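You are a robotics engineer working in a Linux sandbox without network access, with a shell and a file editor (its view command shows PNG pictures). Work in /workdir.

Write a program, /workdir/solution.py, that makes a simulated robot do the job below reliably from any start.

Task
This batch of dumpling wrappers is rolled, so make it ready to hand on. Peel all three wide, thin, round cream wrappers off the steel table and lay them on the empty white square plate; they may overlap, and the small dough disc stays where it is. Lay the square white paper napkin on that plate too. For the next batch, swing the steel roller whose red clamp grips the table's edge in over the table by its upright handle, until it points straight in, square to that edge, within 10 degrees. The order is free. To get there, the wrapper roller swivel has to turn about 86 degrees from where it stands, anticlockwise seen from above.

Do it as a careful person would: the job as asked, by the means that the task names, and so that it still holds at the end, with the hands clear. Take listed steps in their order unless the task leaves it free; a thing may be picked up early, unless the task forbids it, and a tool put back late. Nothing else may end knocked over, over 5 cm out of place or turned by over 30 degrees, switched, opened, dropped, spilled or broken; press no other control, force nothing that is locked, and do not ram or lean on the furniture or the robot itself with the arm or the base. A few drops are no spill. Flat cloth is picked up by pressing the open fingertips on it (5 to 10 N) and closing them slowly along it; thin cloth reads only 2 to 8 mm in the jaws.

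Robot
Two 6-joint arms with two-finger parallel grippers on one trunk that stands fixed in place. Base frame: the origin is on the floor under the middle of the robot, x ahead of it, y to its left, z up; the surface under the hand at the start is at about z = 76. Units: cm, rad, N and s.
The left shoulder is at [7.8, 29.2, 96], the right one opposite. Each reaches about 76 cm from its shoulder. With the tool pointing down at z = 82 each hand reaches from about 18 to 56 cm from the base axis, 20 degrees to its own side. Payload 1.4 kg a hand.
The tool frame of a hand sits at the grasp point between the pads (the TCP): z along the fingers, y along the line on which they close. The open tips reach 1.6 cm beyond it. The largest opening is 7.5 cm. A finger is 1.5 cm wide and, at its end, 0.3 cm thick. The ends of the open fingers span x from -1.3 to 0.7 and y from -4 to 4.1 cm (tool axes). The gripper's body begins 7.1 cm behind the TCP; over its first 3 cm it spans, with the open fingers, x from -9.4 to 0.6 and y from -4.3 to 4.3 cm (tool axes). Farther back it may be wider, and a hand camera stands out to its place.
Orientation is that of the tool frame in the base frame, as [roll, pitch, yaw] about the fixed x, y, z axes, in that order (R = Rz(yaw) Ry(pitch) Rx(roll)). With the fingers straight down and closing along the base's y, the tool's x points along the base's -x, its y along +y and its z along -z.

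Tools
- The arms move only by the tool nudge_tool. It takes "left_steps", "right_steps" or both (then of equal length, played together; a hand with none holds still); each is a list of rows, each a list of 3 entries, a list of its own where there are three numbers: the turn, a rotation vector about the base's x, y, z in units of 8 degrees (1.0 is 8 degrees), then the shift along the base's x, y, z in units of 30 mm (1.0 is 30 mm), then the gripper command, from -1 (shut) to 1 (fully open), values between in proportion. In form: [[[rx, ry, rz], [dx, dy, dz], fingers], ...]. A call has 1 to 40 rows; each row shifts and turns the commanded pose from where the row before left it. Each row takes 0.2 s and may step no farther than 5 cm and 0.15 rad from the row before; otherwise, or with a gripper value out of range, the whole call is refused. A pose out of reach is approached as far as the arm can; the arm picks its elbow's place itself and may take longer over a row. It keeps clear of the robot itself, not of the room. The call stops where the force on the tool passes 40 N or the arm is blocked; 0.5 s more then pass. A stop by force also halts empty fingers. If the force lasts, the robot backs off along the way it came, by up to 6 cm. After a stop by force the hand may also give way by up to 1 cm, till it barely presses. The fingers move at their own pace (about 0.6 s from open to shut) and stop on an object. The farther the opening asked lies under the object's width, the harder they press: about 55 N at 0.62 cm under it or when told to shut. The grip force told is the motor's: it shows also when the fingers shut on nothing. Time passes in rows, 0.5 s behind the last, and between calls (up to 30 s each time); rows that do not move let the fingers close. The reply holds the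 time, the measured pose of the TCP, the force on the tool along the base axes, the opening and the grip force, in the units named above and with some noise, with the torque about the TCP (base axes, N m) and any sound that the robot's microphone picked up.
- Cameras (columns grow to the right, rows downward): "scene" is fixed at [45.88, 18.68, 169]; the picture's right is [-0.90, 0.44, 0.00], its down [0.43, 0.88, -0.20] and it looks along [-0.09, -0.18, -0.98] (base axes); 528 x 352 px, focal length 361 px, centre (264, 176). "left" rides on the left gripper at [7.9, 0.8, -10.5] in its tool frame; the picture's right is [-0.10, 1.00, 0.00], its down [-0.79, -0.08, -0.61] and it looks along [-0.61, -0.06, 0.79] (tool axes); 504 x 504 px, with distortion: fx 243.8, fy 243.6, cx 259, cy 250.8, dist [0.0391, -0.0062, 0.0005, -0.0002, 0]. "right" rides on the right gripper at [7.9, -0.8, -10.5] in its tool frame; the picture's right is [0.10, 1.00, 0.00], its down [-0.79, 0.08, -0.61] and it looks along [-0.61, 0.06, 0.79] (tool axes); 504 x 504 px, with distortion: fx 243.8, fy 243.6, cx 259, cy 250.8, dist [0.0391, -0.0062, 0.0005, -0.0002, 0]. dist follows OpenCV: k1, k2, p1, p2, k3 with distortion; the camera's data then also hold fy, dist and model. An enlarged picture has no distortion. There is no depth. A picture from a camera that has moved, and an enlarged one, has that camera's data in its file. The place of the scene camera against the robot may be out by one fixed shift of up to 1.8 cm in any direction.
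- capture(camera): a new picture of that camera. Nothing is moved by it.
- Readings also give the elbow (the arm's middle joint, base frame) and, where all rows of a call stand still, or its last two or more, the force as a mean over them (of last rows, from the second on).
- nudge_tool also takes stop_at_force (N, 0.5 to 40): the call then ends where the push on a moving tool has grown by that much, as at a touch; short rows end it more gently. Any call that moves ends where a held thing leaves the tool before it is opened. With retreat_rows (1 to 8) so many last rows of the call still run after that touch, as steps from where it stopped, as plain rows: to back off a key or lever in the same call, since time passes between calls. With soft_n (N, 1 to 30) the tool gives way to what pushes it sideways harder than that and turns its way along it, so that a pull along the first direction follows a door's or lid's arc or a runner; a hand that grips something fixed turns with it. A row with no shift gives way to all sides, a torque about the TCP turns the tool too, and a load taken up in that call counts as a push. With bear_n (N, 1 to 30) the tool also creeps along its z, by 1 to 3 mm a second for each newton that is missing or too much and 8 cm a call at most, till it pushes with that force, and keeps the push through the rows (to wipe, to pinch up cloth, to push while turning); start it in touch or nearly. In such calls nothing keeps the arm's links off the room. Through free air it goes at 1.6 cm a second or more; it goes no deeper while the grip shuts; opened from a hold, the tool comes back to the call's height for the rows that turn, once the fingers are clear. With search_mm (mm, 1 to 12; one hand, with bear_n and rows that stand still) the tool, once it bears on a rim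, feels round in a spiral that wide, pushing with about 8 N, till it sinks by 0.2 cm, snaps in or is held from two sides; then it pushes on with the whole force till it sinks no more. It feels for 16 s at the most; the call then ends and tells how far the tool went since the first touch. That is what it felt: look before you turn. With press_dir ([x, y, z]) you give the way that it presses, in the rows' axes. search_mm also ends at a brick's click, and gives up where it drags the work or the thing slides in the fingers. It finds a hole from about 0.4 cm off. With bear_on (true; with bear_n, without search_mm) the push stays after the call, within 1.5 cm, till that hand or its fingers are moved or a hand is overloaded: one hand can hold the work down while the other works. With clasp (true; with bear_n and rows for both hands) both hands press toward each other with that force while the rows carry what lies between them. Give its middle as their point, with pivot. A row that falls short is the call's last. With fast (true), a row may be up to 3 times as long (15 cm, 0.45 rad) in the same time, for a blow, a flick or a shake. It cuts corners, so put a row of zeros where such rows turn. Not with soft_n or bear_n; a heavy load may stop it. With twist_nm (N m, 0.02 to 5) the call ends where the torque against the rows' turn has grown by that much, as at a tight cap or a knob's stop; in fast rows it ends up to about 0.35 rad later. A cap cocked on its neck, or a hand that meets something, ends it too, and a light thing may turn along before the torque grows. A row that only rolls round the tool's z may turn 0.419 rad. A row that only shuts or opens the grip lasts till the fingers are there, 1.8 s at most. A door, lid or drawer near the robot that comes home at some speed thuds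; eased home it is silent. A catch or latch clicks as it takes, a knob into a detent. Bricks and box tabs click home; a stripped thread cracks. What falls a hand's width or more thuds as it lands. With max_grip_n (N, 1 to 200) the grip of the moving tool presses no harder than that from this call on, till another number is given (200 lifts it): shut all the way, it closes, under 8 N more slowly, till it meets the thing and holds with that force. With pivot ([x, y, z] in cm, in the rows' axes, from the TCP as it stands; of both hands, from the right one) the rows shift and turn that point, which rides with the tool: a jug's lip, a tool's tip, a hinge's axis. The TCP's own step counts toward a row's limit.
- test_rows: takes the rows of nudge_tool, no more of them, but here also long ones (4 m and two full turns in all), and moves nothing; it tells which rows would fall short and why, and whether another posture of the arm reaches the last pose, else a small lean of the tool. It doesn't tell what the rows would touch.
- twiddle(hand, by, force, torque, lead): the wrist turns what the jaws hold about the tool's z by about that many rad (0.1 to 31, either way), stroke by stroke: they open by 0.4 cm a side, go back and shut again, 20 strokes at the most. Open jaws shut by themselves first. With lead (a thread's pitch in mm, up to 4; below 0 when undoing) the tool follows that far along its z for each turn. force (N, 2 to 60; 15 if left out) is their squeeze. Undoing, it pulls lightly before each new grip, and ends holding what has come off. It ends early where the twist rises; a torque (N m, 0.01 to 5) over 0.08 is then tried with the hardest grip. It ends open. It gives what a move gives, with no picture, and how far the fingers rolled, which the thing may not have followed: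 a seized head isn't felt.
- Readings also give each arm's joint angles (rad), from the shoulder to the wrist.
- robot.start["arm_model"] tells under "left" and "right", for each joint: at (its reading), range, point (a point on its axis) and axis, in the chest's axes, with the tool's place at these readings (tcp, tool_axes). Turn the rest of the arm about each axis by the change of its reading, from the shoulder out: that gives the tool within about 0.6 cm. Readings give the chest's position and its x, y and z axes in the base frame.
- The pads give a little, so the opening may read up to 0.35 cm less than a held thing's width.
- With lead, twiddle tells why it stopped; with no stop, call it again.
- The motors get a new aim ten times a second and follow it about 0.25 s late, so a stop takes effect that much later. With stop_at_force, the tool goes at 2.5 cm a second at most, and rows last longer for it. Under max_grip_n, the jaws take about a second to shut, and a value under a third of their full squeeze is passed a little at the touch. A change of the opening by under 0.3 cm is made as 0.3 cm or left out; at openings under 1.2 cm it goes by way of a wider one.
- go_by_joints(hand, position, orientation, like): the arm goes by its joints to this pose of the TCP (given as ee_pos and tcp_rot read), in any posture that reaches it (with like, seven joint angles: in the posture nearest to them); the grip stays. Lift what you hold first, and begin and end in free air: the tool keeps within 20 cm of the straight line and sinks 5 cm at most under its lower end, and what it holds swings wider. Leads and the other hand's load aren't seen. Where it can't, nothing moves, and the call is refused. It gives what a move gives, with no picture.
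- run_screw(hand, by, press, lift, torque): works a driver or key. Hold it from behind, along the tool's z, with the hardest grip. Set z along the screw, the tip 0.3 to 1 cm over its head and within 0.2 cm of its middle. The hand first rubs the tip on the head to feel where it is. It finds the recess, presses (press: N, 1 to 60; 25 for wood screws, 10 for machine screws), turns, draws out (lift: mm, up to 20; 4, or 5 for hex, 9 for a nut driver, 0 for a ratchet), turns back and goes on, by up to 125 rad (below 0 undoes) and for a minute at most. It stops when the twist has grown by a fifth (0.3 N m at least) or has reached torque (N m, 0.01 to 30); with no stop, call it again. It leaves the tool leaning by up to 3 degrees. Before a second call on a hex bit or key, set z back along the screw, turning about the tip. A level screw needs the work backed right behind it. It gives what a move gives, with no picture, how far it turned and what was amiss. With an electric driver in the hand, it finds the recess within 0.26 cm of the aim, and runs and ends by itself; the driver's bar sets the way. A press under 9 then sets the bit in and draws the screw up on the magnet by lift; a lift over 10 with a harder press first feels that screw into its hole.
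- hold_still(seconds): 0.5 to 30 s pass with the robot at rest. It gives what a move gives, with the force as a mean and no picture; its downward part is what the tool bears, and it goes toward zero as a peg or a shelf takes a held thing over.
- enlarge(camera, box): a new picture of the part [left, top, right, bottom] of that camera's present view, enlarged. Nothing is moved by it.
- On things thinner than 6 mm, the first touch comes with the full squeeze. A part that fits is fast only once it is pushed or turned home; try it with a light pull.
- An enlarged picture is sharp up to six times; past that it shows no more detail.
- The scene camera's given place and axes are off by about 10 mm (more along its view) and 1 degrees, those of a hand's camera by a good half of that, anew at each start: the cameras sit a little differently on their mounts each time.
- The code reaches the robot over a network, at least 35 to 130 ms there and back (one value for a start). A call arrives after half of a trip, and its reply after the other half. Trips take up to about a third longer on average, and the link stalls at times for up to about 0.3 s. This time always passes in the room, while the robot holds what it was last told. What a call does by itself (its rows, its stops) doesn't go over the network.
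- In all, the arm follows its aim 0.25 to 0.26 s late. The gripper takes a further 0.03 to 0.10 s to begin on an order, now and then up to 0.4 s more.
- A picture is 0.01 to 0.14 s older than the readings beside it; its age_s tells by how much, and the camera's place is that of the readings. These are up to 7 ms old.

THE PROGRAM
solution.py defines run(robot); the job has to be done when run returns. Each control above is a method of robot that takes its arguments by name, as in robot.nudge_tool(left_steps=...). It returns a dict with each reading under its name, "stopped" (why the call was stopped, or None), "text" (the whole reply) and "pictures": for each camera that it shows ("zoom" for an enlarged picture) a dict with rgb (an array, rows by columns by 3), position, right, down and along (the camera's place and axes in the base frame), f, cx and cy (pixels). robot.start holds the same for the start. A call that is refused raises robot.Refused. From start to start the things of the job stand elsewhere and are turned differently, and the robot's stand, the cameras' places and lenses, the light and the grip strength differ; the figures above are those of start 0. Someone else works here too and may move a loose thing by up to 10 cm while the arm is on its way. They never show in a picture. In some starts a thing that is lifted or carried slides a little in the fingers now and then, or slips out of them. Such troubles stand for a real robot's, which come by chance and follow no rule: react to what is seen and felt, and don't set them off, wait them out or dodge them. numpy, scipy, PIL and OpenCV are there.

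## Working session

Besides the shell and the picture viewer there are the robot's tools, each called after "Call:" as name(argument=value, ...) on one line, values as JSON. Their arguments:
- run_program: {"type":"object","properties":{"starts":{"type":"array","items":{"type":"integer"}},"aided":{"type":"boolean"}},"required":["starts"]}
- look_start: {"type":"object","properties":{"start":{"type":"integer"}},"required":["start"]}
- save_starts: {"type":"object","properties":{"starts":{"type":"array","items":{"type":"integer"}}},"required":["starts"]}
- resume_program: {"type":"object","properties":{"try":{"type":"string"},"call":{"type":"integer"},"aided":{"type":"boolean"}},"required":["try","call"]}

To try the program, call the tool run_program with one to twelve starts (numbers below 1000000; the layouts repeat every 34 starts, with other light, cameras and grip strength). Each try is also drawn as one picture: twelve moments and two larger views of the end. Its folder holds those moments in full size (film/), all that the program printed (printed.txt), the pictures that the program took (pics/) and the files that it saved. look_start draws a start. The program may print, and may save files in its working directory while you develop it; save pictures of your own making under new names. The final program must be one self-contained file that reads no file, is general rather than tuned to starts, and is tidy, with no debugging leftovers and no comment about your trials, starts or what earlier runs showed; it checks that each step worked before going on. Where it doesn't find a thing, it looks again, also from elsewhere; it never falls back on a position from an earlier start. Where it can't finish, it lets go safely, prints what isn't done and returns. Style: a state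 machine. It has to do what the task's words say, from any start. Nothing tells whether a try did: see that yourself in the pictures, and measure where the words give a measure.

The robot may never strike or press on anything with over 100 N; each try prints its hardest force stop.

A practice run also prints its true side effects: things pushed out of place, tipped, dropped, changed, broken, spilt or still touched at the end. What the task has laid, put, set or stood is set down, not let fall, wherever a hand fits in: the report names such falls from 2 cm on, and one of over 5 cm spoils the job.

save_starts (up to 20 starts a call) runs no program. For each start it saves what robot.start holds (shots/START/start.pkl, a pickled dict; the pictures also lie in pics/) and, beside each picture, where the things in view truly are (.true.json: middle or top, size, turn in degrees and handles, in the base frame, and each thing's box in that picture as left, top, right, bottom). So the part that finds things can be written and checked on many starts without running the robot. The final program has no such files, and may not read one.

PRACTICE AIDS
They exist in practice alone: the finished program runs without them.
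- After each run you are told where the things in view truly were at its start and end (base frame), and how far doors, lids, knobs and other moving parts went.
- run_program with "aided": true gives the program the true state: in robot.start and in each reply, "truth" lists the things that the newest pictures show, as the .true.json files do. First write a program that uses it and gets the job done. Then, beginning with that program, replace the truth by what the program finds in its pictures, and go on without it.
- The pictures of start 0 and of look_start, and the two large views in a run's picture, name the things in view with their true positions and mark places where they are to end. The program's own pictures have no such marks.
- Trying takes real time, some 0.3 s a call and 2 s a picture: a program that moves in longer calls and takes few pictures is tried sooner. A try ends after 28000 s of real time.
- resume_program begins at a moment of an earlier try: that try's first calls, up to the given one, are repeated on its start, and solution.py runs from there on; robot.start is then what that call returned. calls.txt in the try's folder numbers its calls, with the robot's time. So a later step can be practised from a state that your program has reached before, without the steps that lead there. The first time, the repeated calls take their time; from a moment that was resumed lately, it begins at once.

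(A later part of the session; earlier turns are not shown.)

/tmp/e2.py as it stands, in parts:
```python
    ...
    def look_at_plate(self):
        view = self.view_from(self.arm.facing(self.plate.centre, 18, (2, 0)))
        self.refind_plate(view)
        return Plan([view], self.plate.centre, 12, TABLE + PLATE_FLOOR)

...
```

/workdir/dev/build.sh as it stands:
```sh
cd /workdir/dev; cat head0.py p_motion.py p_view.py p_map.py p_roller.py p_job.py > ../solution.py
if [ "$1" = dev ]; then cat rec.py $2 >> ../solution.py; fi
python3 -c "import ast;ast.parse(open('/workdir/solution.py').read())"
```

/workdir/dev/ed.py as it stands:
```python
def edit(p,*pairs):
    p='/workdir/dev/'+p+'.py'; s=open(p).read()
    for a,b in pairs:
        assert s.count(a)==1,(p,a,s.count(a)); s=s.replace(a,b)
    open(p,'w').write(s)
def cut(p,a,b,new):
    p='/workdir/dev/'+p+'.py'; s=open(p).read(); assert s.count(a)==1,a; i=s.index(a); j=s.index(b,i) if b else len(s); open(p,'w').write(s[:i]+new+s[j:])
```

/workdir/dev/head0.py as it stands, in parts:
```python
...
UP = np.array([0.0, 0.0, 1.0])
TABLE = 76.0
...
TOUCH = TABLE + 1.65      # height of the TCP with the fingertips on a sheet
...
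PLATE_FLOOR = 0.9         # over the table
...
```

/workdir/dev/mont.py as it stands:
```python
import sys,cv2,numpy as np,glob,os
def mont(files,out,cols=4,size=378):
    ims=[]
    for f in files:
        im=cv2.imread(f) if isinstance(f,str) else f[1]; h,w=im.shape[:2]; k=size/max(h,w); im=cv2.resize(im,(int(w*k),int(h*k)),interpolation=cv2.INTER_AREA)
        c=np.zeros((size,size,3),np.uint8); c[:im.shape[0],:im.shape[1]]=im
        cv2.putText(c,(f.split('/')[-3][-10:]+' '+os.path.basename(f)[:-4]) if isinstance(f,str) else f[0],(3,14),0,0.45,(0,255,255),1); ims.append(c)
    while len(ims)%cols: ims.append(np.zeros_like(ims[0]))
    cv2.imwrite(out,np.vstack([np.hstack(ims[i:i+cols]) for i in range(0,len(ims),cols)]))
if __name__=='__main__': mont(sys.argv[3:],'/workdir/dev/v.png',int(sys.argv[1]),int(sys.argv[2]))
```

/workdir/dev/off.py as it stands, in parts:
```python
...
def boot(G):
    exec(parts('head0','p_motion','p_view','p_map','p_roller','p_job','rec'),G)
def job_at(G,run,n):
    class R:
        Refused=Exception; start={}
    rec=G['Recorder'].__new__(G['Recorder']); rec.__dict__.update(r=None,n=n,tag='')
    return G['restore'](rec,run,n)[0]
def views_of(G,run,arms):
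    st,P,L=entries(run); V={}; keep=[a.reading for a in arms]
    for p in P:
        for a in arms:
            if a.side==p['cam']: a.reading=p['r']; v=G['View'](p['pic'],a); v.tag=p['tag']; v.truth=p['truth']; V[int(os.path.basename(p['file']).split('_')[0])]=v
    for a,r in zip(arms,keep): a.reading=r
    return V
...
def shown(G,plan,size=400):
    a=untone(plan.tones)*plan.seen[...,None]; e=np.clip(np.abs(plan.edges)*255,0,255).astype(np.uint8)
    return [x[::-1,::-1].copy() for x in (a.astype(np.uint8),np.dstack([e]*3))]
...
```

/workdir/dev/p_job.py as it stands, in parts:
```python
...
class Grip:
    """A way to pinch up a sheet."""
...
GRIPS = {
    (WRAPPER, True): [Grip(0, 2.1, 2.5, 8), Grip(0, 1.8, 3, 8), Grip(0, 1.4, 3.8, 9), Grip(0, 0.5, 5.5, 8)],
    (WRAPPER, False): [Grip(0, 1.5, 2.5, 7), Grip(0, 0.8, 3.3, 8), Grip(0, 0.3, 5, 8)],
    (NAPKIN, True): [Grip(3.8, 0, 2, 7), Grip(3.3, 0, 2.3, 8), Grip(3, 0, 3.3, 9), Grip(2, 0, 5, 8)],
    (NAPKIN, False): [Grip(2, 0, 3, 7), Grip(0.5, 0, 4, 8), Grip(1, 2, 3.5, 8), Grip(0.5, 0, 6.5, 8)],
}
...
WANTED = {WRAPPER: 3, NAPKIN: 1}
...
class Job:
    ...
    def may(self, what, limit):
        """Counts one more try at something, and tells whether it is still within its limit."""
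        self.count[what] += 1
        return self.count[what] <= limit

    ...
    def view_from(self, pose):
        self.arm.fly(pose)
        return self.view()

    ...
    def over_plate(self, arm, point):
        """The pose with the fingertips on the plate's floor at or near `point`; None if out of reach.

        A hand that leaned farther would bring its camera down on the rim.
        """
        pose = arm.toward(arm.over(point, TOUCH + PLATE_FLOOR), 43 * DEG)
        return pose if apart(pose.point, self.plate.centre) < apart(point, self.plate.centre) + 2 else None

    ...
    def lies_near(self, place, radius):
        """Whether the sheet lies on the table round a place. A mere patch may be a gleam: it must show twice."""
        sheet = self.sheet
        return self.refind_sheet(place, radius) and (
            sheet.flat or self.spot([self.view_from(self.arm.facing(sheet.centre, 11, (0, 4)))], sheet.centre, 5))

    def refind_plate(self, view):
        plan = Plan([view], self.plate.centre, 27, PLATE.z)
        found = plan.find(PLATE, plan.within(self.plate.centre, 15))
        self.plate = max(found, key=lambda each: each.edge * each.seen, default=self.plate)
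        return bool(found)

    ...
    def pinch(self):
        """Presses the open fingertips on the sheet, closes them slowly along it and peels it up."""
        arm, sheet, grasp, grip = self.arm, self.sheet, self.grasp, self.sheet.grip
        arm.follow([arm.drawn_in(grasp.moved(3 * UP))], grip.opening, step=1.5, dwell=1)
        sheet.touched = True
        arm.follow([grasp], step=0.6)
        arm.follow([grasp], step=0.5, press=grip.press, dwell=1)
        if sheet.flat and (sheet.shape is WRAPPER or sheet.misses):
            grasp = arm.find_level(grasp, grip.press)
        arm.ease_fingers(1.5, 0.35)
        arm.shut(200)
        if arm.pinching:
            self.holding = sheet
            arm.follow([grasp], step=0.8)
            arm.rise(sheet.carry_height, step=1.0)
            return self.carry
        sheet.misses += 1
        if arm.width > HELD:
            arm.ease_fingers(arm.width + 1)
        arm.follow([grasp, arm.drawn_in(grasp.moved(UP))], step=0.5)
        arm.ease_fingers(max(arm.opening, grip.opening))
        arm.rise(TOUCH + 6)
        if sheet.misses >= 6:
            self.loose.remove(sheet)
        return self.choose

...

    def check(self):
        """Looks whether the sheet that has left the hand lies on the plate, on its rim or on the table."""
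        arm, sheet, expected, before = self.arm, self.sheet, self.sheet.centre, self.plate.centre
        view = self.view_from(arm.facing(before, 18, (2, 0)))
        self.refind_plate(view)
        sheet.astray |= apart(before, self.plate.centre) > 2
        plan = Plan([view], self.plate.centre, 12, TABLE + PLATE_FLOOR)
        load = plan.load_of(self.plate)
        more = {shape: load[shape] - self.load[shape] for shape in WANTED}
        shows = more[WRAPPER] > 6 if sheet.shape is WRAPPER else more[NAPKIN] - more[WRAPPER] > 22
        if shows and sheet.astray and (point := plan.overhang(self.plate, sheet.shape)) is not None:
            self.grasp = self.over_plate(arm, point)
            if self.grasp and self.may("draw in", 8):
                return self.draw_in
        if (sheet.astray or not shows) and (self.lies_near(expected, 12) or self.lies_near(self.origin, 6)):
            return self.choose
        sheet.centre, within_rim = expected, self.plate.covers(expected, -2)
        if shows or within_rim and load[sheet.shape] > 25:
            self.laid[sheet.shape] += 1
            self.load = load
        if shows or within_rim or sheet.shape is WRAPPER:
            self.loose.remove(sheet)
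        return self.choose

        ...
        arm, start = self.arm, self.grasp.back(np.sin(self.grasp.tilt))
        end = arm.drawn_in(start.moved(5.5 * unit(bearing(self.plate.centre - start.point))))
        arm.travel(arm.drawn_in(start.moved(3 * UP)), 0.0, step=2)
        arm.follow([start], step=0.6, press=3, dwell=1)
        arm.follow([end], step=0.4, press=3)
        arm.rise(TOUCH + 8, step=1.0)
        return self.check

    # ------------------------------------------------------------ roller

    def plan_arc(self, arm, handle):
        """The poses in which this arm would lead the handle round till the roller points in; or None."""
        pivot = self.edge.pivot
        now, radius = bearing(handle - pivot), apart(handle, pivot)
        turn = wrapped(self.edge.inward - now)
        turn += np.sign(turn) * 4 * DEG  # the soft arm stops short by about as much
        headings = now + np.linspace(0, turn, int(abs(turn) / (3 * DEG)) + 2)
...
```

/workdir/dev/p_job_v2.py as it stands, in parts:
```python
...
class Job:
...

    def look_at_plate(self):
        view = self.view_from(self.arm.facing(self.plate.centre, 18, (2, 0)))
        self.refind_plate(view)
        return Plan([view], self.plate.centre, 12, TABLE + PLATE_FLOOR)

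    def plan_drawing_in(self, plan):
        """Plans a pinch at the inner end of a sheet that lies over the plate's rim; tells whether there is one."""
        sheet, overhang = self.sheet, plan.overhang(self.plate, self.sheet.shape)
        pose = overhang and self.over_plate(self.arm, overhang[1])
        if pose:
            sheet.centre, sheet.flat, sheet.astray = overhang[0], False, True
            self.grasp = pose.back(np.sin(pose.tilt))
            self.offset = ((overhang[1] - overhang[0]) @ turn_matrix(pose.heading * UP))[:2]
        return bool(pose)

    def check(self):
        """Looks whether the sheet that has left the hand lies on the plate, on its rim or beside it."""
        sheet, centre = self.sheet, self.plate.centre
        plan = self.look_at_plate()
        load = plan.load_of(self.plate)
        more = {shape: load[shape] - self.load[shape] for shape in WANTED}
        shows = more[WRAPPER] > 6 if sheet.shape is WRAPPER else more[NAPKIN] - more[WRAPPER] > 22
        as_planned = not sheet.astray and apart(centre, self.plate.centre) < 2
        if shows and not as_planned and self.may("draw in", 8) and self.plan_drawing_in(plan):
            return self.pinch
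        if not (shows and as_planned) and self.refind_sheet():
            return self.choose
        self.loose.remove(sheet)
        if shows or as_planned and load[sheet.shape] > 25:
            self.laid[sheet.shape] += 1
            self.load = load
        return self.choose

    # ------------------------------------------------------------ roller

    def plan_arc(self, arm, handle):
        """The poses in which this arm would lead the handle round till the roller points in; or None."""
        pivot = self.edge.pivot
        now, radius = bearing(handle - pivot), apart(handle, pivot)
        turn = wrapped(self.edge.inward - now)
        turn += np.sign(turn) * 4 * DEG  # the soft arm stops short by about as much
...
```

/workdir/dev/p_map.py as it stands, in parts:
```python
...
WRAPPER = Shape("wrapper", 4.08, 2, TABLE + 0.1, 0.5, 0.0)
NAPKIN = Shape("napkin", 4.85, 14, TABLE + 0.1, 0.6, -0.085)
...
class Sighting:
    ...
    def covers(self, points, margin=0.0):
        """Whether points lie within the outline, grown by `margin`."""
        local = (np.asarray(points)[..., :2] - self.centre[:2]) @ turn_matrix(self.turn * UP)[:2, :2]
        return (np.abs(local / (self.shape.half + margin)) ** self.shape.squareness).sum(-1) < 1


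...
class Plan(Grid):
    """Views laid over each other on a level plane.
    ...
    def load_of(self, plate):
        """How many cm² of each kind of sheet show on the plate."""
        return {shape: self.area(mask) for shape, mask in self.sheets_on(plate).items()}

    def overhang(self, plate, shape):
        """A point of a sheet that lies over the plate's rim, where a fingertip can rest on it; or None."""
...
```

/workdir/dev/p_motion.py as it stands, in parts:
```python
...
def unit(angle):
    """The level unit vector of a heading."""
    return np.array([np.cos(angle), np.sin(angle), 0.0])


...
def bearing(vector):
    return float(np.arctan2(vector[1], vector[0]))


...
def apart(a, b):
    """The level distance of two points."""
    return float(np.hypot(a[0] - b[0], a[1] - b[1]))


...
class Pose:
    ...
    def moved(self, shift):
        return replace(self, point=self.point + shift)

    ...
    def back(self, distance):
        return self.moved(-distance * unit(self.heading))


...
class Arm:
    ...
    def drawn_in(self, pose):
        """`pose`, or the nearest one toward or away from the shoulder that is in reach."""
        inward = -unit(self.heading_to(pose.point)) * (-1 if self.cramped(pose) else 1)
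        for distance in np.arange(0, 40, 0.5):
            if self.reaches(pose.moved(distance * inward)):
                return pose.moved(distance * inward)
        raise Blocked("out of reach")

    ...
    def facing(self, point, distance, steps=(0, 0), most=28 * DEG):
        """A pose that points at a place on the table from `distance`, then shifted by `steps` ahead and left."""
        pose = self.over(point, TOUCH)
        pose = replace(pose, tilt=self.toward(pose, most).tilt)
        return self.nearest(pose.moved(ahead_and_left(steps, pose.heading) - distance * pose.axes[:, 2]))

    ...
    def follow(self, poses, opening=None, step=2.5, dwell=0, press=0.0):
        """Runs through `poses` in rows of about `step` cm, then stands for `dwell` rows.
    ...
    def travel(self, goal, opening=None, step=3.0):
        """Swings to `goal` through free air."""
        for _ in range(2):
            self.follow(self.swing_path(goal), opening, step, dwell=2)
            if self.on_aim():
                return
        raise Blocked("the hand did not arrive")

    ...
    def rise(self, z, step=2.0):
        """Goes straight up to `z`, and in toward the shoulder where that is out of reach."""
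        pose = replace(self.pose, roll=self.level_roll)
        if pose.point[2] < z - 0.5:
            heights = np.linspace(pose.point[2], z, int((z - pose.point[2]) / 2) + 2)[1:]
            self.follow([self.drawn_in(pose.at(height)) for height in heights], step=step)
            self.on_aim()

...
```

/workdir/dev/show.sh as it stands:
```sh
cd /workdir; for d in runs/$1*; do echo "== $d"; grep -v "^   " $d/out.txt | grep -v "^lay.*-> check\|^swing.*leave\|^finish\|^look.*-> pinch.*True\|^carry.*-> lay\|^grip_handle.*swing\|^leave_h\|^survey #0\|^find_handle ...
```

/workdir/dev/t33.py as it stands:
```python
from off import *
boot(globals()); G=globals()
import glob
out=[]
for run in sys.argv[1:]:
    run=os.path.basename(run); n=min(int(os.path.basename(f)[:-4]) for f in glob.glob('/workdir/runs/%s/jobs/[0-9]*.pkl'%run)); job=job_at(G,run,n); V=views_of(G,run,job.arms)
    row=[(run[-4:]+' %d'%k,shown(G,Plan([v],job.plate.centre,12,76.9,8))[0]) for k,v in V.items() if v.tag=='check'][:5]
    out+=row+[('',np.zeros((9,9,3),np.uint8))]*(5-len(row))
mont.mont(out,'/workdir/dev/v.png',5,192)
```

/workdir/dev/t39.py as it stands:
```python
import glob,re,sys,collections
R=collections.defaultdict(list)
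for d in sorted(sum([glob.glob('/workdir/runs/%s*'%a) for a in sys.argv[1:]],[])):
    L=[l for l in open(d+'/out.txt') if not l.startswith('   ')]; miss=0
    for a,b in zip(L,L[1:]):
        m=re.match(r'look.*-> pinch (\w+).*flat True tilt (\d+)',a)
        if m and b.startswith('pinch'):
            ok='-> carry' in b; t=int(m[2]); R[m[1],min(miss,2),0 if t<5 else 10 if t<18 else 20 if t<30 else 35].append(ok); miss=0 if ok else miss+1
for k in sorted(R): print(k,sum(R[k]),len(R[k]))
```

Call:
run_program(starts=[1040,2049], aided=true)

```text
start 1040: the program ran to its end; ended at 791 s after 446 calls; force stops 0; side effects: none; picture: runs/031_start1040/film.png
truly, at the start (base frame, cm): finished dumpling wrapper middle [59.0, 26.0, 76.1], its own corners [[56.2, 28.9, 76.1], [56.2, 23.3, 76.1], [61.9, 23.0, 76.1], [61.8, 28.8, 76.1]], 100% lying open; plate of wrappers middle [48.4, 10.8, 77.0], turned 6.0 degrees; finished dumpling wrapper middle [47.0, 26.0, 76.1], its own corners [[44.1, 28.9, 76.1], [44.2, 23.2, 76.1], [50.0, 23.0, 76.1], [49.9, 28.9, 76.1]], 100% lying open; finished dumpling wrapper middle [65.0, 14.0, 76.1], its own corners [[62.2, 17.0, 76.1], [61.9, 11.1, 76.1], [68.1, 11.5, 76.1], [68.0, 16.8, 76.1]], 100% lying open; paper napkin middle [65.0, -3.0, 76.1], its own corners [[58.9, 0.5, 76.0], [60.9, -8.7, 76.0], [70.5, -6.9, 76.0], [68.7, 2.4, 76.1]], 100% lying open; wrapper roller swivel middle [37.6, -17.1, 78.1], turned to 0.0 degrees (shut 0.0, open 360.0); wrapper roller middle [39.1, -30.6, 78.0], turned to 0.0 degrees (shut 0.0, open 360.0); wrapper roller handle middle [40.8, -43.0, 81.7], turned to -0.0 degrees (shut 0.0, open 30.0); dough disc middle [45.0, -9.0, 76.5]; dough piece middle [70.2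, -22.9, 77.2]
truly, at the end (base frame, cm): finished dumpling wrapper middle [51.2, 14.2, 77.1], its own corners [[49.4, 17.8, 77.4], [47.7, 12.6, 76.9], [53.0, 10.6, 76.9], [54.7, 15.9, 77.6]], 100% lying open; plate of wrappers middle [48.5, 10.4, 77.0], turned 7.0 degrees; finished dumpling wrapper middle [47.4, 7.6, 77.6], its own corners [[44.0, 7.1, 77.6], [46.3, 7.6, 76.9], [50.8, 5.3, 77.4], [47.3, 9.3, 77.4]], 49% lying open; finished dumpling wrapper middle [45.7, 10.4, 77.1], its own corners [[44.0, 13.0, 76.9], [42.5, 11.4, 77.1], [48.4, 9.6, 76.9], [49.1, 10.4, 76.9]], 65% lying open; paper napkin middle [53.3, 4.7, 78.4], its own corners [[48.3, 3.5, 78.7], [52.6, 0.5, 77.5], [55.6, 4.8, 82.0], [51.0, 8.7, 77.4]], 49% lying open; wrapper roller swivel middle [38.1, -16.6, 78.1], turned to 85.0 degrees (shut 0.0, open 360.0)
truly, parts that move: wrapper roller swivel turns from 0 (shut) to 360 (open) degrees: 0 at the start, -4 to 85 on the way, 85 at the end; wrapper roller turns from 0 (shut) to 360 (open) degrees: 0 at the start, -1070.8 to 50.4 on the way, -1070.8 at the end; wrapper roller handle turns from 0 (shut) to 30 (open) degrees: -0 at the start, -0 to -0 on the way, -0 at the end
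Stopped in carry: the held thing left the tool
Stopped in carry: the held thing left the tool
Stopped in carry: the held thing left the tool
Stopped in carry: the held thing left the tool
Stopped in carry: the held thing left the tool
Not done: 1 napkin(s) not seen on the plate.

start 2049: the program ran to its end; ended at 561 s after 327 calls; force stops 0; side effects: none; picture: runs/031_start2049/film.png
truly, at the start (base frame, cm): finished dumpling wrapper middle [64.0, 36.0, 76.1], its own corners [[61.2, 38.9, 76.1], [61.2, 33.3, 76.1], [66.9, 33.0, 76.1], [66.8, 38.8, 76.1]], 100% lying open; plate of wrappers middle [50.5, 19.1, 77.0], turned 99.0 degrees; finished dumpling wrapper middle [52.0, 36.0, 76.1], its own corners [[49.1, 38.9, 76.1], [49.2, 33.2, 76.1], [55.0, 33.0, 76.1], [54.9, 38.9, 76.1]], 100% lying open; finished dumpling wrapper middle [70.0, 24.0, 76.1], its own corners [[67.2, 27.0, 76.1], [66.9, 21.1, 76.1], [73.1, 21.5, 76.1], [73.0, 26.8, 76.1]], 100% lying open; paper napkin middle [70.0, 7.0, 76.1], its own corners [[63.9, 10.5, 76.0], [65.9, 1.3, 76.0], [75.5, 3.1, 76.0], [73.7, 12.4, 76.1]], 100% lying open; wrapper roller swivel middle [42.6, -7.1, 78.1], turned to 0.0 degrees (shut 0.0, open 360.0); dough disc middle [50.0, 1.0, 76.5]; wrapper roller middle [44.1, -20.6, 78.0], turned to 0.0 degrees (shut 0.0, open 360.0); wrapper roller handle middle [45.8, -33.0, 81.7], turned to -0.0 degrees (shut 0.0, open 30.0)
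truly, at the end (base frame, cm): finished dumpling wrapper middle [51.5, 20.4, 76.9], its own corners [[49.4, 23.9, 76.9], [48.2, 18.5, 76.9], [53.6, 16.9, 76.9], [54.8, 22.4, 76.9]], 100% lying open; plate of wrappers middle [50.5, 19.1, 77.0], turned 98.0 degrees; finished dumpling wrapper middle [49.6, 18.1, 77.6], its own corners [[46.2, 17.8, 78.4], [48.0, 21.1, 77.7], [53.3, 18.8, 77.3], [51.6, 16.5, 78.0]], 82% lying open; finished dumpling wrapper middle [47.3, 16.9, 77.1], its own corners [[43.9, 17.9, 77.2], [47.5, 20.7, 77.6], [49.9, 15.1, 77.6], [47.1, 13.2, 77.2]], 88% lying open; paper napkin middle [52.1, 17.8, 78.7], its own corners [[49.9, 18.7, 79.6], [49.4, 13.9, 81.2], [56.8, 16.4, 81.2], [52.4, 21.6, 77.6]], 48% lying open; wrapper roller swivel middle [43.1, -6.6, 78.1], turned to 85.2 degrees (shut 0.0, open 360.0)
truly, parts that move: wrapper roller swivel turns from 0 (shut) to 360 (open) degrees: 0 at the start, -1.1 to 85.2 on the way, 85.2 at the end; wrapper roller turns from 0 (shut) to 360 (open) degrees: 0 at the start, -1074.2 to 13.6 on the way, -1074.2 at the end; wrapper roller handle turns from 0 (shut) to 30 (open) degrees: -0 at the start, -0 to -0 on the way, -0 at the end
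Stopped in carry: the held thing left the tool
Stopped in carry: the held thing left the tool
Stopped in carry: the held thing left the tool
Stopped in carry: the held thing left the tool
Stopped in carry: the held thing left the tool
Done.
```

```bash
cd /workdir/dev; sed -i 's/ s\/ at \\\[\[^]\]\*\\\]\/\///' show.sh; sh show.sh 031 135 | grep -v "^recover\|BLOCKED" | sed 's/ t[0-9]* [lr] / /; s/ level.*//; s/ plate.*//'; python3 - <<'EOF'
from off import *
boot(globals()); G=globals()
run='031_start1040'; job=job_at(G,run,34); V=views_of(G,run,job.arms)
ks=[k for k,v in V.items() if v.tag=='check']; first=[k for i,k in enumerate(list(V)) if V[k].tag=='check' and V[list(V)[i-1]].tag!='check']
mont.mont([(str(k),shown(G,Plan([V[k]],job.plate.centre,14,76.9,7))[0]) for k in first[-10:]],'/workdir/dev/v.png',5,196)
EOF
```

```text
== runs/031_start1040
pinch #38 >carry w 0.2
DROP ('wrapper', 0) [61.48 12.65 86.86]
check #57 >choose load [] laid [] astray 1 at [63.1 12.1] open []
look #64 >pinch wrapper [63.34 11.65] flat False tilt 36
pinch #68 >carry w 0.25
check #82 >choose load [30, 12] laid [1] at [50. 13.9] open [63]
pinch #88 >carry w 0.17
DROP ('wrapper', 1) [53.68 17.99 84.17]
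check #108 >draw_in load [30, 12] laid [1] astray 1 at [54.3 19.9] open [98, 63]
draw_in #110 >check 
check #114 >choose load [78, 12] laid [2] astray 1 at [54.3 19.9] open [100, 62]
pinch #124 >carry w 0.28
DROP ('wrapper', 2) [48.02 19.79 85.1 ]
check #144 >choose load [78, 12] laid [2] astray 1 at [46.7 21.6] open [100, 62]
look #148 >pinch wrapper [46.18 23.33] flat False tilt 18
pinch #152 >choose w MISS
look #160 >pinch wrapper [45.93 22.83] flat False tilt 18
pinch #164 >choose w MISS
look #172 >pinch wrapper [45.93 23.08] flat False tilt 18
pinch #176 >choose w MISS
look #184 >pinch wrapper [45.93 22.83] flat False tilt 18
pinch #188 >carry w 0.28
check #201 >choose load [92, 0] laid [3] at [48.5 8.5] open [100, 48, 65]
pinch #214 >carry w 0.11
DROP ('napkin', 0) [57.9 -2.36 87.61]
check #225 >choose load [92, 0] laid [3] astray 1 at [61.2 -0.5] open [100, 48, 65]
look #239 >pinch napkin [61.23 -0.55] flat False tilt 36
pinch #245 >carry w 0.17
DROP ('napkin', 0) [54.95 4.3 84.06]
check #257 >choose load [92, 0] laid [3] astray 1 at [55.4 4.6] open [100, 48, 65, 50]
look #271 >pinch napkin [55.36 4.59] flat False tilt 31
pinch #277 >choose w MISS
look #285 >pinch napkin [55.36 4.59] flat False tilt 33
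pinch #291 >choose w MISS
look #299 >pinch napkin [55.36 4.59] flat False tilt 27
pinch #305 >choose w MISS
look #313 >pinch napkin [55.36 4.59] flat False tilt 32
pinch #319 >choose w MISS
choose #327 >survey 
survey #327 >choose loose []
choose #362 >survey 
survey #362 >choose loose []
choose #396 >survey 
survey #396 >choose loose []
find_handle #442 >choose roller 1.3
== runs/031_start2049
pinch #40 >carry w 0.23
DROP ('wrapper', 0) [65.17 21.34 84.05]
check #60 >choose load [] laid [] astray 1 at [65.6 20.8] open []
pinch #68 >carry w 0.27
check #89 >choose load [26, 0] laid [1] at [51.3 21.5] open [60]
pinch #95 >carry w 0.23
DROP ('wrapper', 1) [56.47 26.52 84.21]
check #115 >draw_in load [26, 0] laid [1] astray 1 at [56.6 28.6] open [98, 60]
draw_in #117 >check 
check #121 >draw_in load [26, 0] laid [1] astray 1 at [56.6 28.6] open [100, 90]
draw_in #123 >check 
check #127 >choose load [79, 0] laid [2] astray 1 at [56.6 28.6] open [100, 88]
pinch #137 >carry w 0.2
DROP ('wrapper', 2) [51.64 28.38 85.4 ]
check #156 >choose load [79, 0] laid [2] astray 1 at [50.5 30.7] open [100, 88]
look #164 >choose wrapper [50.46 30.72] flat False tilt 18
choose #166 >survey 
survey #166 >choose loose [('w~', [50.2, 30.8]), ('n', [69.4, 6.3])]
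look #201 >pinch wrapper [50.9 31.59] flat False tilt 18
pinch #205 >carry w 0.2
check #218 >choose load [87, 0] laid [3] at [50.3 17.5] open [100, 82, 88]
pinch #228 >carry w 0.12
DROP ('napkin', 0) [61.77 10.02 87.6 ]
check #239 >choose load [87, 0] laid [3] astray 1 at [65.3 8.7] open [100, 82, 88]
look #253 >pinch napkin [65.35 8.74] flat False tilt 36
pinch #259 >carry w 0.16
DROP ('napkin', 0) [58.48 12.78 84.43]
check #271 >choose load [87, 0] laid [3] astray 1 at [59. 12.6] open [100, 82, 88]
look #285 >pinch napkin [59.03 12.61] flat False tilt 22
pinch #291 >carry w 0.16
check #304 >choose load [58, 48] laid [3, 1] at [49.4 17.9] open [100, 82, 88, 48]
find_handle #323 >choose roller 1.8
```

View /workdir/dev/v.png

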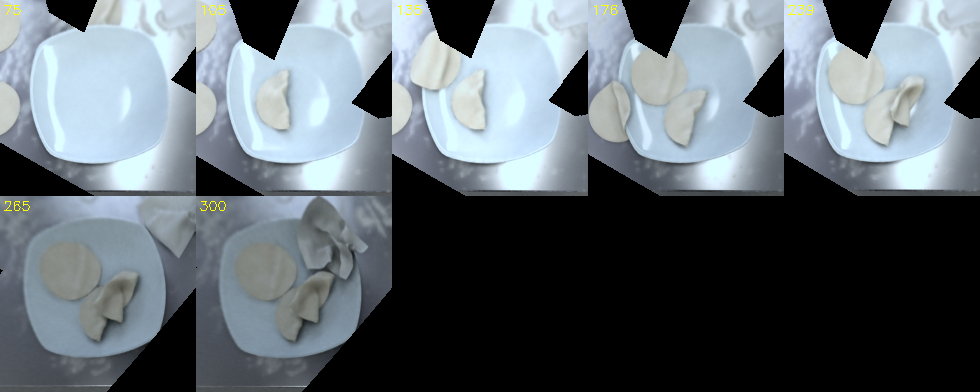

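```bash
cd /workdir/dev; cat > /tmp/e7.py <<'EOF'
import sys; sys.path.insert(0,'/workdir/dev')
from ed import *
cut('p_job','    (WRAPPER, True): [Grip','    (NAPKIN, True)','''    (WRAPPER, True): [Grip(0, 2.3, 2.2, 8), Grip(0, 2.1, 2.5, 8), Grip(0, 1.8, 3, 8), Grip(0, 1.4, 3.8, 9),
                      Grip(0, 0.5, 5.5, 8)],
    (WRAPPER, False): [Grip(0, 2, 2.2, 7), Grip(0, 1.9, 2.5, 8), Grip(0, 1, 3, 8), Grip(0, 0.3, 5, 8)],
''')
edit('p_job',('[Grip(2, 0, 3, 7), Grip(0.5, 0, 4, 8), Grip(1, 2, 3.5, 8), Grip(0.5, 0, 6.5, 8)]','[Grip(3, 0, 2.2, 7), Grip(2.5, 0, 2.5, 8), Grip(0.5, 0, 3.5, 8), Grip(0.5, 0, 6.5, 8)]'),
('if sheet.misses >= 6:','if sheet.misses >= 8:'))
cut('p_job','    def check(self):','    # ------------------------------------------------------------ roller','''    def look_at_plate(self):
        before = self.plate.centre
        view = self.view_from(self.arm.facing(before, 18, (2, 0)))
        self.refind_plate(view)
        self.sheet.astray |= apart(before, self.plate.centre) > 2
        return Plan([view], self.plate.centre, 12, TABLE + PLATE_FLOOR)

    def check(self):
        """Looks whether the sheet that has left the hand lies on the plate, on its rim or on the table."""
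        sheet, expected, plan = self.sheet, self.sheet.centre, self.look_at_plate()
        load = plan.load_of(self.plate)
        more = {shape: load[shape] - self.load[shape] for shape in WANTED}
        shows = more[WRAPPER] > 6 if sheet.shape is WRAPPER else more[NAPKIN] - more[WRAPPER] > 22
        if sheet.astray and shows and self.plan_drawing_in(plan.overhang(self.plate, sheet.shape)):
            return self.draw_in
        if (sheet.astray or not shows) and (self.lies_near(expected, 12) or self.lies_near(self.origin, 6)):
            return self.choose
        sheet.centre, on_floor = expected, self.plate.covers(expected, -3)
        if not (shows or on_floor) and self.plate.covers(expected) and self.plan_drawing_in(expected):
            return self.draw_in
        if shows or on_floor and load[sheet.shape] > 25:
            self.laid[sheet.shape] += 1
            self.load = load
        if shows or on_floor or sheet.shape is WRAPPER:
            self.loose.remove(sheet)
        return self.choose

    def plan_drawing_in(self, point):
        """Plans to set the fingertips on the plate's slope near a point, and tells whether that can be done."""
        if point is None or not self.may("draw in", 8):
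            return False
        while not self.plate.covers(point, -2):
            point = point + 0.2 * unit(bearing(self.plate.centre - point))
        self.grasp = self.over_plate(self.arm, point)
        return self.grasp is not None

    def draw_in(self):
        """Draws a sheet in from the plate's rim with the shut fingertips."""
        arm, start = self.arm, self.grasp.back(np.sin(self.grasp.tilt))
        stroke = 5.5 * unit(bearing(self.plate.centre - start.point))
        arm.travel(arm.drawn_in(start.moved(5 * UP)), 0.0, step=2)
        arm.follow([start], step=0.6, press=3, dwell=1)
        arm.follow([arm.drawn_in(start.moved(stroke))], step=0.4, press=3)
        self.sheet.centre = self.sheet.centre + stroke
        arm.rise(TOUCH + 8, step=1.0)
        return self.check

''')
EOF
python3 /tmp/e7.py; sh build.sh dev; python3 -c "
print([3400+l for l in (1,3,6,12,17,8)], 3400%34)"
```

```text
[3401, 3403, 3406, 3412, 3417, 3408] 0
```

Call:
run_program(starts=[3401,3403,3406,3412,3427,3418])

```text
start 3401: the program ran to its end; ended at 317 s after 174 calls; force stops 0; side effects: none; picture: runs/032_start3401/film.png
truly, at the start (base frame, cm): finished dumpling wrapper middle [59.0, 31.0, 76.1], its own corners [[56.2, 33.9, 76.1], [56.2, 28.3, 76.1], [61.9, 28.0, 76.1], [61.8, 33.7, 76.1]], 100% lying open; plate of wrappers middle [44.4, 16.6, 77.0], turned 177.0 degrees; finished dumpling wrapper middle [47.0, 31.0, 76.1], its own corners [[44.1, 33.9, 76.1], [44.2, 28.2, 76.1], [50.0, 28.0, 76.1], [49.9, 33.9, 76.1]], 100% lying open; finished dumpling wrapper middle [65.0, 19.0, 76.1], its own corners [[62.2, 22.0, 76.1], [61.9, 16.1, 76.1], [68.1, 16.5, 76.1], [68.0, 21.8, 76.1]], 100% lying open; paper napkin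 middle [65.0, 2.0, 76.1], its own corners [[58.9, 5.5, 76.0], [60.9, -3.7, 76.0], [70.5, -1.9, 76.0], [68.7, 7.4, 76.1]], 100% lying open; wrapper roller swivel middle [37.6, -12.1, 78.1], turned to 0.0 degrees (shut 0.0, open 360.0); wrapper roller middle [39.0, -25.6, 78.0], turned to 0.0 degrees (shut 0.0, open 360.0); dough disc middle [45.0, -4.0, 76.5]; wrapper roller handle middle [40.8, -38.0, 81.7], turned to -0.0 degrees (shut 0.0, open 30.0); dough piece middle [70.2, -17.9, 77.2]
truly, at the end (base frame, cm): plate of wrappers middle [44.4, 16.6, 77.0], turned 177.0 degrees; finished dumpling wrapper middle [43.3, 15.6, 77.5], its own corners [[40.1, 17.9, 77.1], [41.2, 12.9, 77.6], [46.1, 13.3, 77.1], [45.8, 18.5, 77.2]], 95% lying open; finished dumpling wrapper middle [44.1, 17.9, 76.9], its own corners [[41.1, 20.6, 76.9], [41.3, 14.8, 77.0], [47.5, 15.7, 76.9], [46.8, 21.0, 76.9]], 100% lying open; paper napkin middle [43.8, 17.1, 77.9], its own corners [[39.3, 19.7, 79.0], [40.9, 11.5, 79.6], [49.7, 14.3, 77.5], [45.8, 22.8, 77.1]], 87% lying open; wrapper roller swivel middle [38.1, -11.6, 78.1], turned to 84.1 degrees (shut 0.0, open 360.0)
truly, parts that move: wrapper roller swivel turns from 0 (shut) to 360 (open) degrees: 0 at the start, -2.2 to 84.1 on the way, 84.1 at the end; wrapper roller turns from 0 (shut) to 360 (open) degrees: 0 at the start, -1058.4 to 27.7 on the way, -1058.4 at the end; wrapper roller handle turns from 0 (shut) to 30 (open) degrees: -0 at the start, -0 to -0 on the way, -0 at the end
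Done.

start 3403: the program ran to its end; ended at 293 s after 155 calls; force stops 0; side effects: none; picture: runs/032_start3403/film.png
truly, at the start (base frame, cm): finished dumpling wrapper middle [59.0, 26.0, 76.1], its own corners [[56.2, 28.9, 76.1], [56.2, 23.3, 76.1], [61.9, 23.0, 76.1], [61.8, 28.7, 76.1]], 100% lying open; plate of wrappers middle [44.7, 10.0, 77.0], turned 103.0 degrees; finished dumpling wrapper middle [47.0, 26.0, 76.1], its own corners [[44.1, 28.9, 76.1], [44.2, 23.2, 76.1], [50.0, 23.0, 76.1], [49.9, 28.9, 76.1]], 100% lying open; finished dumpling wrapper middle [65.0, 14.0, 76.1], its own corners [[62.2, 17.0, 76.1], [61.9, 11.1, 76.1], [68.1, 11.5, 76.1], [68.0, 16.8, 76.1]], 100% lying open; paper napkin middle [65.0, -3.0, 76.1], its own corners [[58.9, 0.5, 76.0], [60.9, -8.7, 76.0], [70.5, -6.9, 76.0], [68.7, 2.4, 76.1]], 100% lying open; wrapper roller swivel middle [37.6, -17.1, 78.1], turned to 0.0 degrees (shut 0.0, open 360.0); dough disc middle [45.0, -9.0, 76.5]; wrapper roller middle [39.0, -30.6, 78.0], turned to 0.0 degrees (shut 0.0, open 360.0); wrapper roller handle middle [40.8, -43.0, 81.7], turned to -0.0 degrees (shut 0.0, open 30.0); dough piece middle [72.9, 4.9, 77.2]
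truly, at the end (base frame, cm): plate of wrappers middle [44.7, 10.0, 77.0], turned 103.0 degrees; finished dumpling wrapper middle [43.3, 8.7, 77.5], its own corners [[39.9, 10.7, 77.0], [41.5, 7.6, 76.9], [46.5, 5.9, 77.7], [45.6, 11.5, 77.2]], 92% lying open; finished dumpling wrapper middle [45.1, 11.3, 76.9], its own corners [[42.5, 14.4, 76.9], [41.9, 9.0, 76.9], [48.0, 8.5, 76.9], [48.3, 13.8, 76.9]], 100% lying open; paper napkin middle [44.4, 9.9, 78.0], its own corners [[39.4, 12.2, 79.1], [40.2, 4.8, 78.8], [49.7, 6.1, 78.1], [47.3, 15.0, 76.9]], 90% lying open; wrapper roller swivel middle [38.1, -16.6, 78.1], turned to 84.2 degrees (shut 0.0, open 360.0); wrapper roller middle [51.6, -16.6, 78.0], turned to -1061.4 degrees (shut 0.0, open 360.0)
truly, parts that move: wrapper roller swivel turns from 0 (shut) to 360 (open) degrees: 0 at the start, -3.3 to 84.2 on the way, 84.2 at the end; wrapper roller turns from 0 (shut) to 360 (open) degrees: 0 at the start, -1061.4 to 41.5 on the way, -1061.4 at the end; wrapper roller handle turns from 0 (shut) to 30 (open) degrees: -0 at the start, -0 to -0 on the way, -0 at the end
Done.

start 3406: the program ran to its end; ended at 287 s after 155 calls; force stops 0; side effects: none; picture: runs/032_start3406/film.png
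truly, at the start (base frame, cm): finished dumpling wrapper middle [59.0, 36.0, 76.1], its own corners [[56.2, 38.9, 76.1], [56.2, 33.3, 76.1], [61.9, 33.0, 76.1], [61.8, 38.7, 76.1]], 100% lying open; plate of wrappers middle [46.4, 18.3, 77.0], turned -169.0 degrees; finished dumpling wrapper middle [47.0, 36.0, 76.1], its own corners [[44.1, 38.9, 76.1], [44.2, 33.2, 76.1], [50.0, 33.0, 76.1], [49.9, 38.9, 76.1]], 100% lying open; finished dumpling wrapper middle [65.0, 24.0, 76.1], its own corners [[62.2, 27.0, 76.1], [61.9, 21.1, 76.1], [68.1, 21.5, 76.1], [68.0, 26.8, 76.1]], 100% lying open; paper napkin middle [65.0, 7.0, 76.1], its own corners [[58.9, 10.5, 76.0], [60.9, 1.3, 76.0], [70.5, 3.1, 76.0], [68.7, 12.4, 76.1]], 100% lying open; wrapper roller swivel middle [37.6, -7.1, 78.1], turned to 0.0 degrees (shut 0.0, open 360.0); dough disc middle [45.0, 1.0, 76.5]; wrapper roller middle [39.0, -20.6, 78.0], turned to 0.0 degrees (shut 0.0, open 360.0); wrapper roller handle middle [40.8, -33.0, 81.7], turned to -0.0 degrees (shut 0.0, open 30.0); dough piece middle [72.9, 14.9, 77.2]; dough piece middle [76.1, 8.1, 77.2]; dough piece middle [78.2, 14.6, 77.2]
truly, at the end (base frame, cm): plate of wrappers middle [46.4, 18.3, 77.0], turned -169.0 degrees; finished dumpling wrapper middle [45.1, 17.0, 77.6], its own corners [[41.7, 19.1, 77.1], [43.3, 14.2, 77.0], [47.6, 15.8, 77.7], [47.4, 20.0, 77.9]], 94% lying open; paper napkin middle [45.8, 18.5, 78.2], its own corners [[40.7, 21.1, 79.1], [41.9, 13.3, 77.5], [51.2, 14.8, 78.0], [48.7, 23.9, 77.9]], 89% lying open; wrapper roller swivel middle [38.1, -6.6, 78.1], turned to 83.9 degrees (shut 0.0, open 360.0)
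truly, parts that move: wrapper roller swivel turns from 0 (shut) to 360 (open) degrees: 0 at the start, -1.6 to 83.9 on the way, 83.9 at the end; wrapper roller turns from 0 (shut) to 360 (open) degrees: 0 at the start, -1056.5 to 21.1 on the way, -1056.5 at the end; wrapper roller handle turns from 0 (shut) to 30 (open) degrees: -0 at the start, -0 to -0 on the way, -0 at the end
Done.

start 3412: the program ran to its end; ended at 317 s after 175 calls; force stops 0; side effects: none; picture: runs/032_start3412/film.png
truly, at the start (base frame, cm): finished dumpling wrapper middle [54.0, 31.0, 76.1], its own corners [[51.2, 33.9, 76.1], [51.2, 28.3, 76.1], [56.9, 28.0, 76.1], [56.8, 33.8, 76.1]], 100% lying open; plate of wrappers middle [38.6, 15.5, 77.0], turned 13.0 degrees; finished dumpling wrapper middle [42.0, 31.0, 76.1], its own corners [[39.1, 33.9, 76.1], [39.2, 28.2, 76.1], [45.0, 28.0, 76.1], [44.9, 33.9, 76.1]], 100% lying open; finished dumpling wrapper middle [60.0, 19.0, 76.1], its own corners [[57.2, 22.0, 76.1], [56.9, 16.1, 76.1], [63.1, 16.5, 76.1], [63.0, 21.8, 76.1]], 100% lying open; paper napkin middle [60.0, 2.0, 76.1], its own corners [[53.9, 5.5, 76.0], [55.9, -3.7, 76.0], [65.5, -1.9, 76.0], [63.7, 7.4, 76.1]], 100% lying open; wrapper roller swivel middle [32.6, -12.1, 78.1], turned to 0.0 degrees (shut 0.0, open 360.0); wrapper roller middle [34.1, -25.6, 78.0], turned to 0.0 degrees (shut 0.0, open 360.0); wrapper roller handle middle [35.8, -38.0, 81.7], turned to -0.0 degrees (shut 0.0, open 30.0); dough disc middle [40.0, -4.0, 76.5]; dough piece middle [65.2, -17.9, 77.2]; dough piece middle [66.6, -15.3, 77.3]; dough piece middle [70.8, -16.7, 77.1]; dough piece middle [69.9, -11.8, 77.2]; dough piece middle [72.2,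 -22.4, 77.2]; dough piece middle [72.9, -18.8, 77.1]; dough piece middle [67.9, 9.9, 77.2]
truly, at the end (base frame, cm): plate of wrappers middle [38.6, 15.5, 77.0], turned 13.0 degrees; finished dumpling wrapper middle [37.7, 14.3, 77.6], its own corners [[35.3, 17.4, 76.9], [35.0, 12.0, 77.2], [40.0, 11.1, 77.5], [40.9, 16.6, 77.9]], 97% lying open; paper napkin middle [38.5, 15.1, 78.0], its own corners [[34.6, 18.1, 79.2], [33.8, 10.4, 78.8], [43.3, 10.8, 77.1], [42.0, 20.2, 76.9]], 91% lying open; wrapper roller swivel middle [33.1, -11.6, 78.1], turned to 84.0 degrees (shut 0.0, open 360.0)
truly, parts that move: wrapper roller swivel turns from 0 (shut) to 360 (open) degrees: 0 at the start, -3.3 to 84 on the way, 84 at the end; wrapper roller turns from 0 (shut) to 360 (open) degrees: 0 at the start, -1055.7 to 41.2 on the way, -1055.7 at the end; wrapper roller handle turns from 0 (shut) to 30 (open) degrees: -0 at the start, -0 to -0 on the way, -0 at the end
Done.

start 3427: the program ran to its end; ended at 376 s after 217 calls; force stops 0; side effects: none; picture: runs/032_start3427/film.png
truly, at the start (base frame, cm): finished dumpling wrapper middle [23.3, 60.1, 76.1], its own corners [[19.3, 60.2, 76.1], [23.3, 56.2, 76.1], [27.5, 60.1, 76.1], [23.4, 64.1, 76.1]], 100% lying open; plate of wrappers middle [26.6, 33.4, 77.0], turned 139.0 degrees; finished dumpling wrapper middle [14.8, 51.6, 76.1], its own corners [[10.7, 51.6, 76.1], [14.8, 47.7, 76.1], [19.1, 51.6, 76.1], [14.8, 55.7, 76.1]], 100% lying open; finished dumpling wrapper middle [36.0, 55.9, 76.1], its own corners [[32.0, 56.0, 76.1], [35.9, 51.7, 76.1], [40.0, 56.3, 76.1], [36.2, 60.0, 76.1]], 100% lying open; paper napkin middle [48.1, 43.9, 76.1], its own corners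 [[41.3, 42.0, 76.0], [49.2, 36.9, 76.0], [54.7, 45.0, 76.0], [46.8, 50.3, 76.1]], 100% lying open; wrapper roller swivel middle [38.7, 14.5, 78.1], turned to 0.0 degrees (shut 0.0, open 360.0); wrapper roller middle [49.2, 6.0, 78.0], turned to 0.0 degrees (shut 0.0, open 360.0); dough disc middle [38.2, 25.4, 76.5]; wrapper roller handle middle [59.3, -1.5, 81.7], turned to -0.0 degrees (shut 0.0, open 30.0); dough piece middle [48.0, 55.0, 77.2]; dough piece middle [55.1, 52.4, 77.2]; dough piece middle [43.2, 65.7, 77.1]; dough piece middle [52.0, 58.5, 77.2]; dough piece middle [42.1, 68.6, 77.2]; dough piece middle [55.9, 55.9, 77.2]; dough piece middle [51.7, 61.8, 77.3]
truly, at the end (base frame, cm): finished dumpling wrapper middle [26.3, 33.1, 77.1], its own corners [[23.8, 35.4, 77.1], [23.8, 30.0, 77.3], [28.1, 33.2, 77.1], [29.5, 35.1, 77.0]], 88% lying open; plate of wrappers middle [26.6, 33.4, 77.0], turned 139.0 degrees; finished dumpling wrapper middle [26.6, 31.7, 77.5], its own corners [[23.6, 33.9, 77.1], [24.2, 29.6, 77.0], [29.4, 30.3, 76.9], [29.3, 34.1, 77.3]], 86% lying open; finished dumpling wrapper middle [26.1, 34.7, 76.9], its own corners [[22.6, 36.6, 76.9], [24.1, 31.0, 76.9], [29.9, 33.3, 76.9], [28.1, 38.3, 76.9]], 100% lying open; paper napkin middle [29.1, 34.0, 77.8], its own corners [[22.9, 32.6, 78.4], [28.3, 27.6, 78.9], [35.7, 33.9, 77.8], [28.6, 40.1, 77.2]], 89% lying open; wrapper roller swivel middle [38.7, 15.2, 78.1], turned to 84.5 degrees (shut 0.0, open 360.0); dough piece middle [48.0, 55.0, 77.2]; dough disc middle [38.2, 25.4, 76.5]; dough piece middle [43.2, 65.7, 77.1]; dough piece middle [42.1, 68.6, 77.2]; dough piece middle [52.0, 58.5, 77.2]; dough piece middle [45.9, 67.2, 77.2]; dough piece middle [55.1,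 52.4, 77.2]; wrapper roller middle [48.1, 24.8, 78.0], turned to -1060.3 degrees (shut 0.0, open 360.0); wrapper roller handle middle [56.6, 34.1, 81.7], turned to -0.0 degrees (shut 0.0, open 30.0); dough piece middle [51.7, 61.8, 77.3]
truly, parts that move: wrapper roller swivel turns from 0 (shut) to 360 (open) degrees: 0 at the start, -2.1 to 84.5 on the way, 84.5 at the end; wrapper roller turns from 0 (shut) to 360 (open) degrees: 0 at the start, -1060.3 to 26.7 on the way, -1060.3 at the end; wrapper roller handle turns from 0 (shut) to 30 (open) degrees: -0 at the start, -0 to -0 on the way, -0 at the end
Done.

start 3418: the program ran to its end; ended at 351 s after 196 calls; force stops 0; side effects: none; picture: runs/032_start3418/film.png
truly, at the start (base frame, cm): finished dumpling wrapper middle [19.8, 70.7, 76.1], its own corners [[15.8, 70.8, 76.1], [19.8, 66.8, 76.1], [23.9, 70.7, 76.1], [19.9, 74.7, 76.1]], 100% lying open; plate of wrappers middle [22.9, 49.4, 77.0], turned -139.0 degrees; finished dumpling wrapper middle [11.3, 62.2, 76.1], its own corners [[7.2, 62.2, 76.1], [11.3, 58.3, 76.1], [15.6, 62.2, 76.1], [11.3, 66.3, 76.1]], 100% lying open; finished dumpling wrapper middle [32.5, 66.5, 76.1], its own corners [[28.4, 66.6, 76.1], [32.4, 62.3, 76.1], [36.5, 66.9, 76.1], [32.6, 70.6, 76.1]], 100% lying open; paper napkin middle [44.5, 54.5, 76.1], its own corners [[37.8, 52.6, 76.0], [45.7, 47.5, 76.0], [51.2, 55.6, 76.0], [43.3, 60.9, 76.1]], 100% lying open; wrapper roller swivel middle [35.2, 25.1, 78.1], turned to 0.0 degrees (shut 0.0, open 360.0); dough disc middle [34.6, 36.0, 76.5]; wrapper roller middle [45.7, 16.6, 78.0], turned to 0.0 degrees (shut 0.0, open 360.0); wrapper roller handle middle [55.8, 9.1,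 81.7], turned to -0.0 degrees (shut 0.0, open 30.0); dough piece middle [44.5, 65.6, 77.2]; dough piece middle [51.6, 63.0, 77.2]; dough piece middle [61.4, 46.9, 77.3]
truly, at the end (base frame, cm): plate of wrappers middle [22.9, 49.4, 77.0], turned -139.0 degrees; paper napkin middle [22.9, 49.5, 78.0], its own corners [[19.2, 44.3, 77.5], [26.0, 44.4, 80.7], [27.9, 53.7, 78.5], [18.7, 54.0, 77.0]], 89% lying open; wrapper roller swivel middle [35.1, 25.8, 78.1], turned to 85.4 degrees (shut 0.0, open 360.0); dough disc middle [34.6, 36.0, 76.5]; wrapper roller middle [44.4, 35.6, 78.0], turned to -1054.5 degrees (shut 0.0, open 360.0); wrapper roller handle middle [52.8, 45.0, 81.7], turned to -0.0 degrees (shut 0.0, open 30.0); dough piece middle [44.5, 65.6, 77.2]; dough piece middle [51.6, 63.0, 77.2]; dough piece middle [48.5, 69.1, 77.2]; dough piece middle [55.0, 61.5, 77.2]; dough piece middle [39.7, 76.3, 77.1]; dough piece middle [52.4, 66.5, 77.2]; dough piece middle [48.2, 72.4, 77.3]; dough piece middle [61.4, 46.9, 77.3]; dough piece middle [55.4, 65.6, 77.2]; dough piece middle [38.6, 79.2, 77.2]
truly, parts that move: wrapper roller swivel turns from 0 (shut) to 360 (open) degrees: 0 at the start, -2.4 to 85.4 on the way, 85.4 at the end; wrapper roller turns from 0 (shut) to 360 (open) degrees: 0 at the start, -1054.5 to 29.7 on the way, -1054.5 at the end; wrapper roller handle turns from 0 (shut) to 30 (open) degrees: -0 at the start, -0 to -0 on the way, -0 at the end
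Done.
```

```bash
cd /workdir/dev; python3 t39.py 032; sh show.sh 032 135 | grep -v "^pinch.*>carry\|^find_handle.*>choose" | sed 's/ t[0-9]* [lr] / /; s/ level.*//; s/ at .*//; s/>choose //' | tr '\n' ';' | sed 's/==/\n==/g'
```

```text
('napkin', 0, 20) 3 3
('napkin', 0, 35) 3 3
('wrapper', 0, 10) 0 1
('wrapper', 0, 20) 9 14
('wrapper', 0, 35) 3 3
('wrapper', 1, 10) 1 1
('wrapper', 1, 20) 4 5
('wrapper', 2, 20) 1 1

== runs/032_start3401;check #59 load [48, 0] laid [1];pinch #65 w MISS;check #106 load [55, 0] laid [2];check #133 load [67, 0] laid [3];check #156 load [0, 81] laid [3, 1];
== runs/032_start3403;check #60 load [47, 0] laid [1];check #87 load [54, 0] laid [2];check #114 load [71, 0] laid [3];check #137 load [2, 90] laid [3, 1];
== runs/032_start3406;check #60 load [29, 0] laid [1];check #87 load [42, 0] laid [2];check #114 load [56, 0] laid [3];check #137 load [1, 87] laid [3, 1];
== runs/032_start3412;check #60 load [23, 0] laid [1];pinch #66 w MISS;check #107 load [37, 0] laid [2];check #134 load [53, 0] laid [3];check #157 load [0, 82] laid [3, 1];
== runs/032_start3418;check #61 load [48, 0] laid [1];pinch #67 w MISS;check #108 load [56, 0] laid [2];pinch #114 w MISS;check #155 load [64, 0] laid [3];check #178 load [2, 86] laid [3, 1];
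== runs/032_start3427;check #61 load [47, 0] laid [1];pinch #69 w MISS;pinch #89 w MISS;check #130 load [54, 0] laid [2];pinch #136 w MISS;check #177 load [68, 0] laid [3];check #200 load [27, 83] laid [3, 1];
```

```bash
cd /workdir/dev; python3 t33.py ../runs/032_start{3406,3412,3401}; grep -a "^pinch.*carry" ../runs/032_start{3406,3412,3401,3403}/out.txt | sed 's/.*start//; s/\/out.txt:pinch//; s/t[0-9]* . -> carry//' | tr '\n' ';'
```

```text
3406 #39  w 0.23 level -0.10;3406 #66  w 0.18 level 0.29;3406 #93  w 0.16 level 0.23;3406 #124  w 0.14 level 0.23;3412 #39  w 0.2 level 0.21;3412 #86  w 0.19 level 0.97;3412 #113  w 0.19 level 0.05;3412 #144  w 0.14 level 0.05;3401 #38  w 0.18 level -0.66;3401 #85  w 0.25 level 0.39;3401 #112  w 0.18 level -0.33;3401 #143  w 0.16 level -0.33;3403 #39  w 0.2 level -0.36;3403 #66  w 0.18 level 0.33;3403 #93  w 0.16 level -0.76;3403 #124  w 0.16 level -0.76;
```

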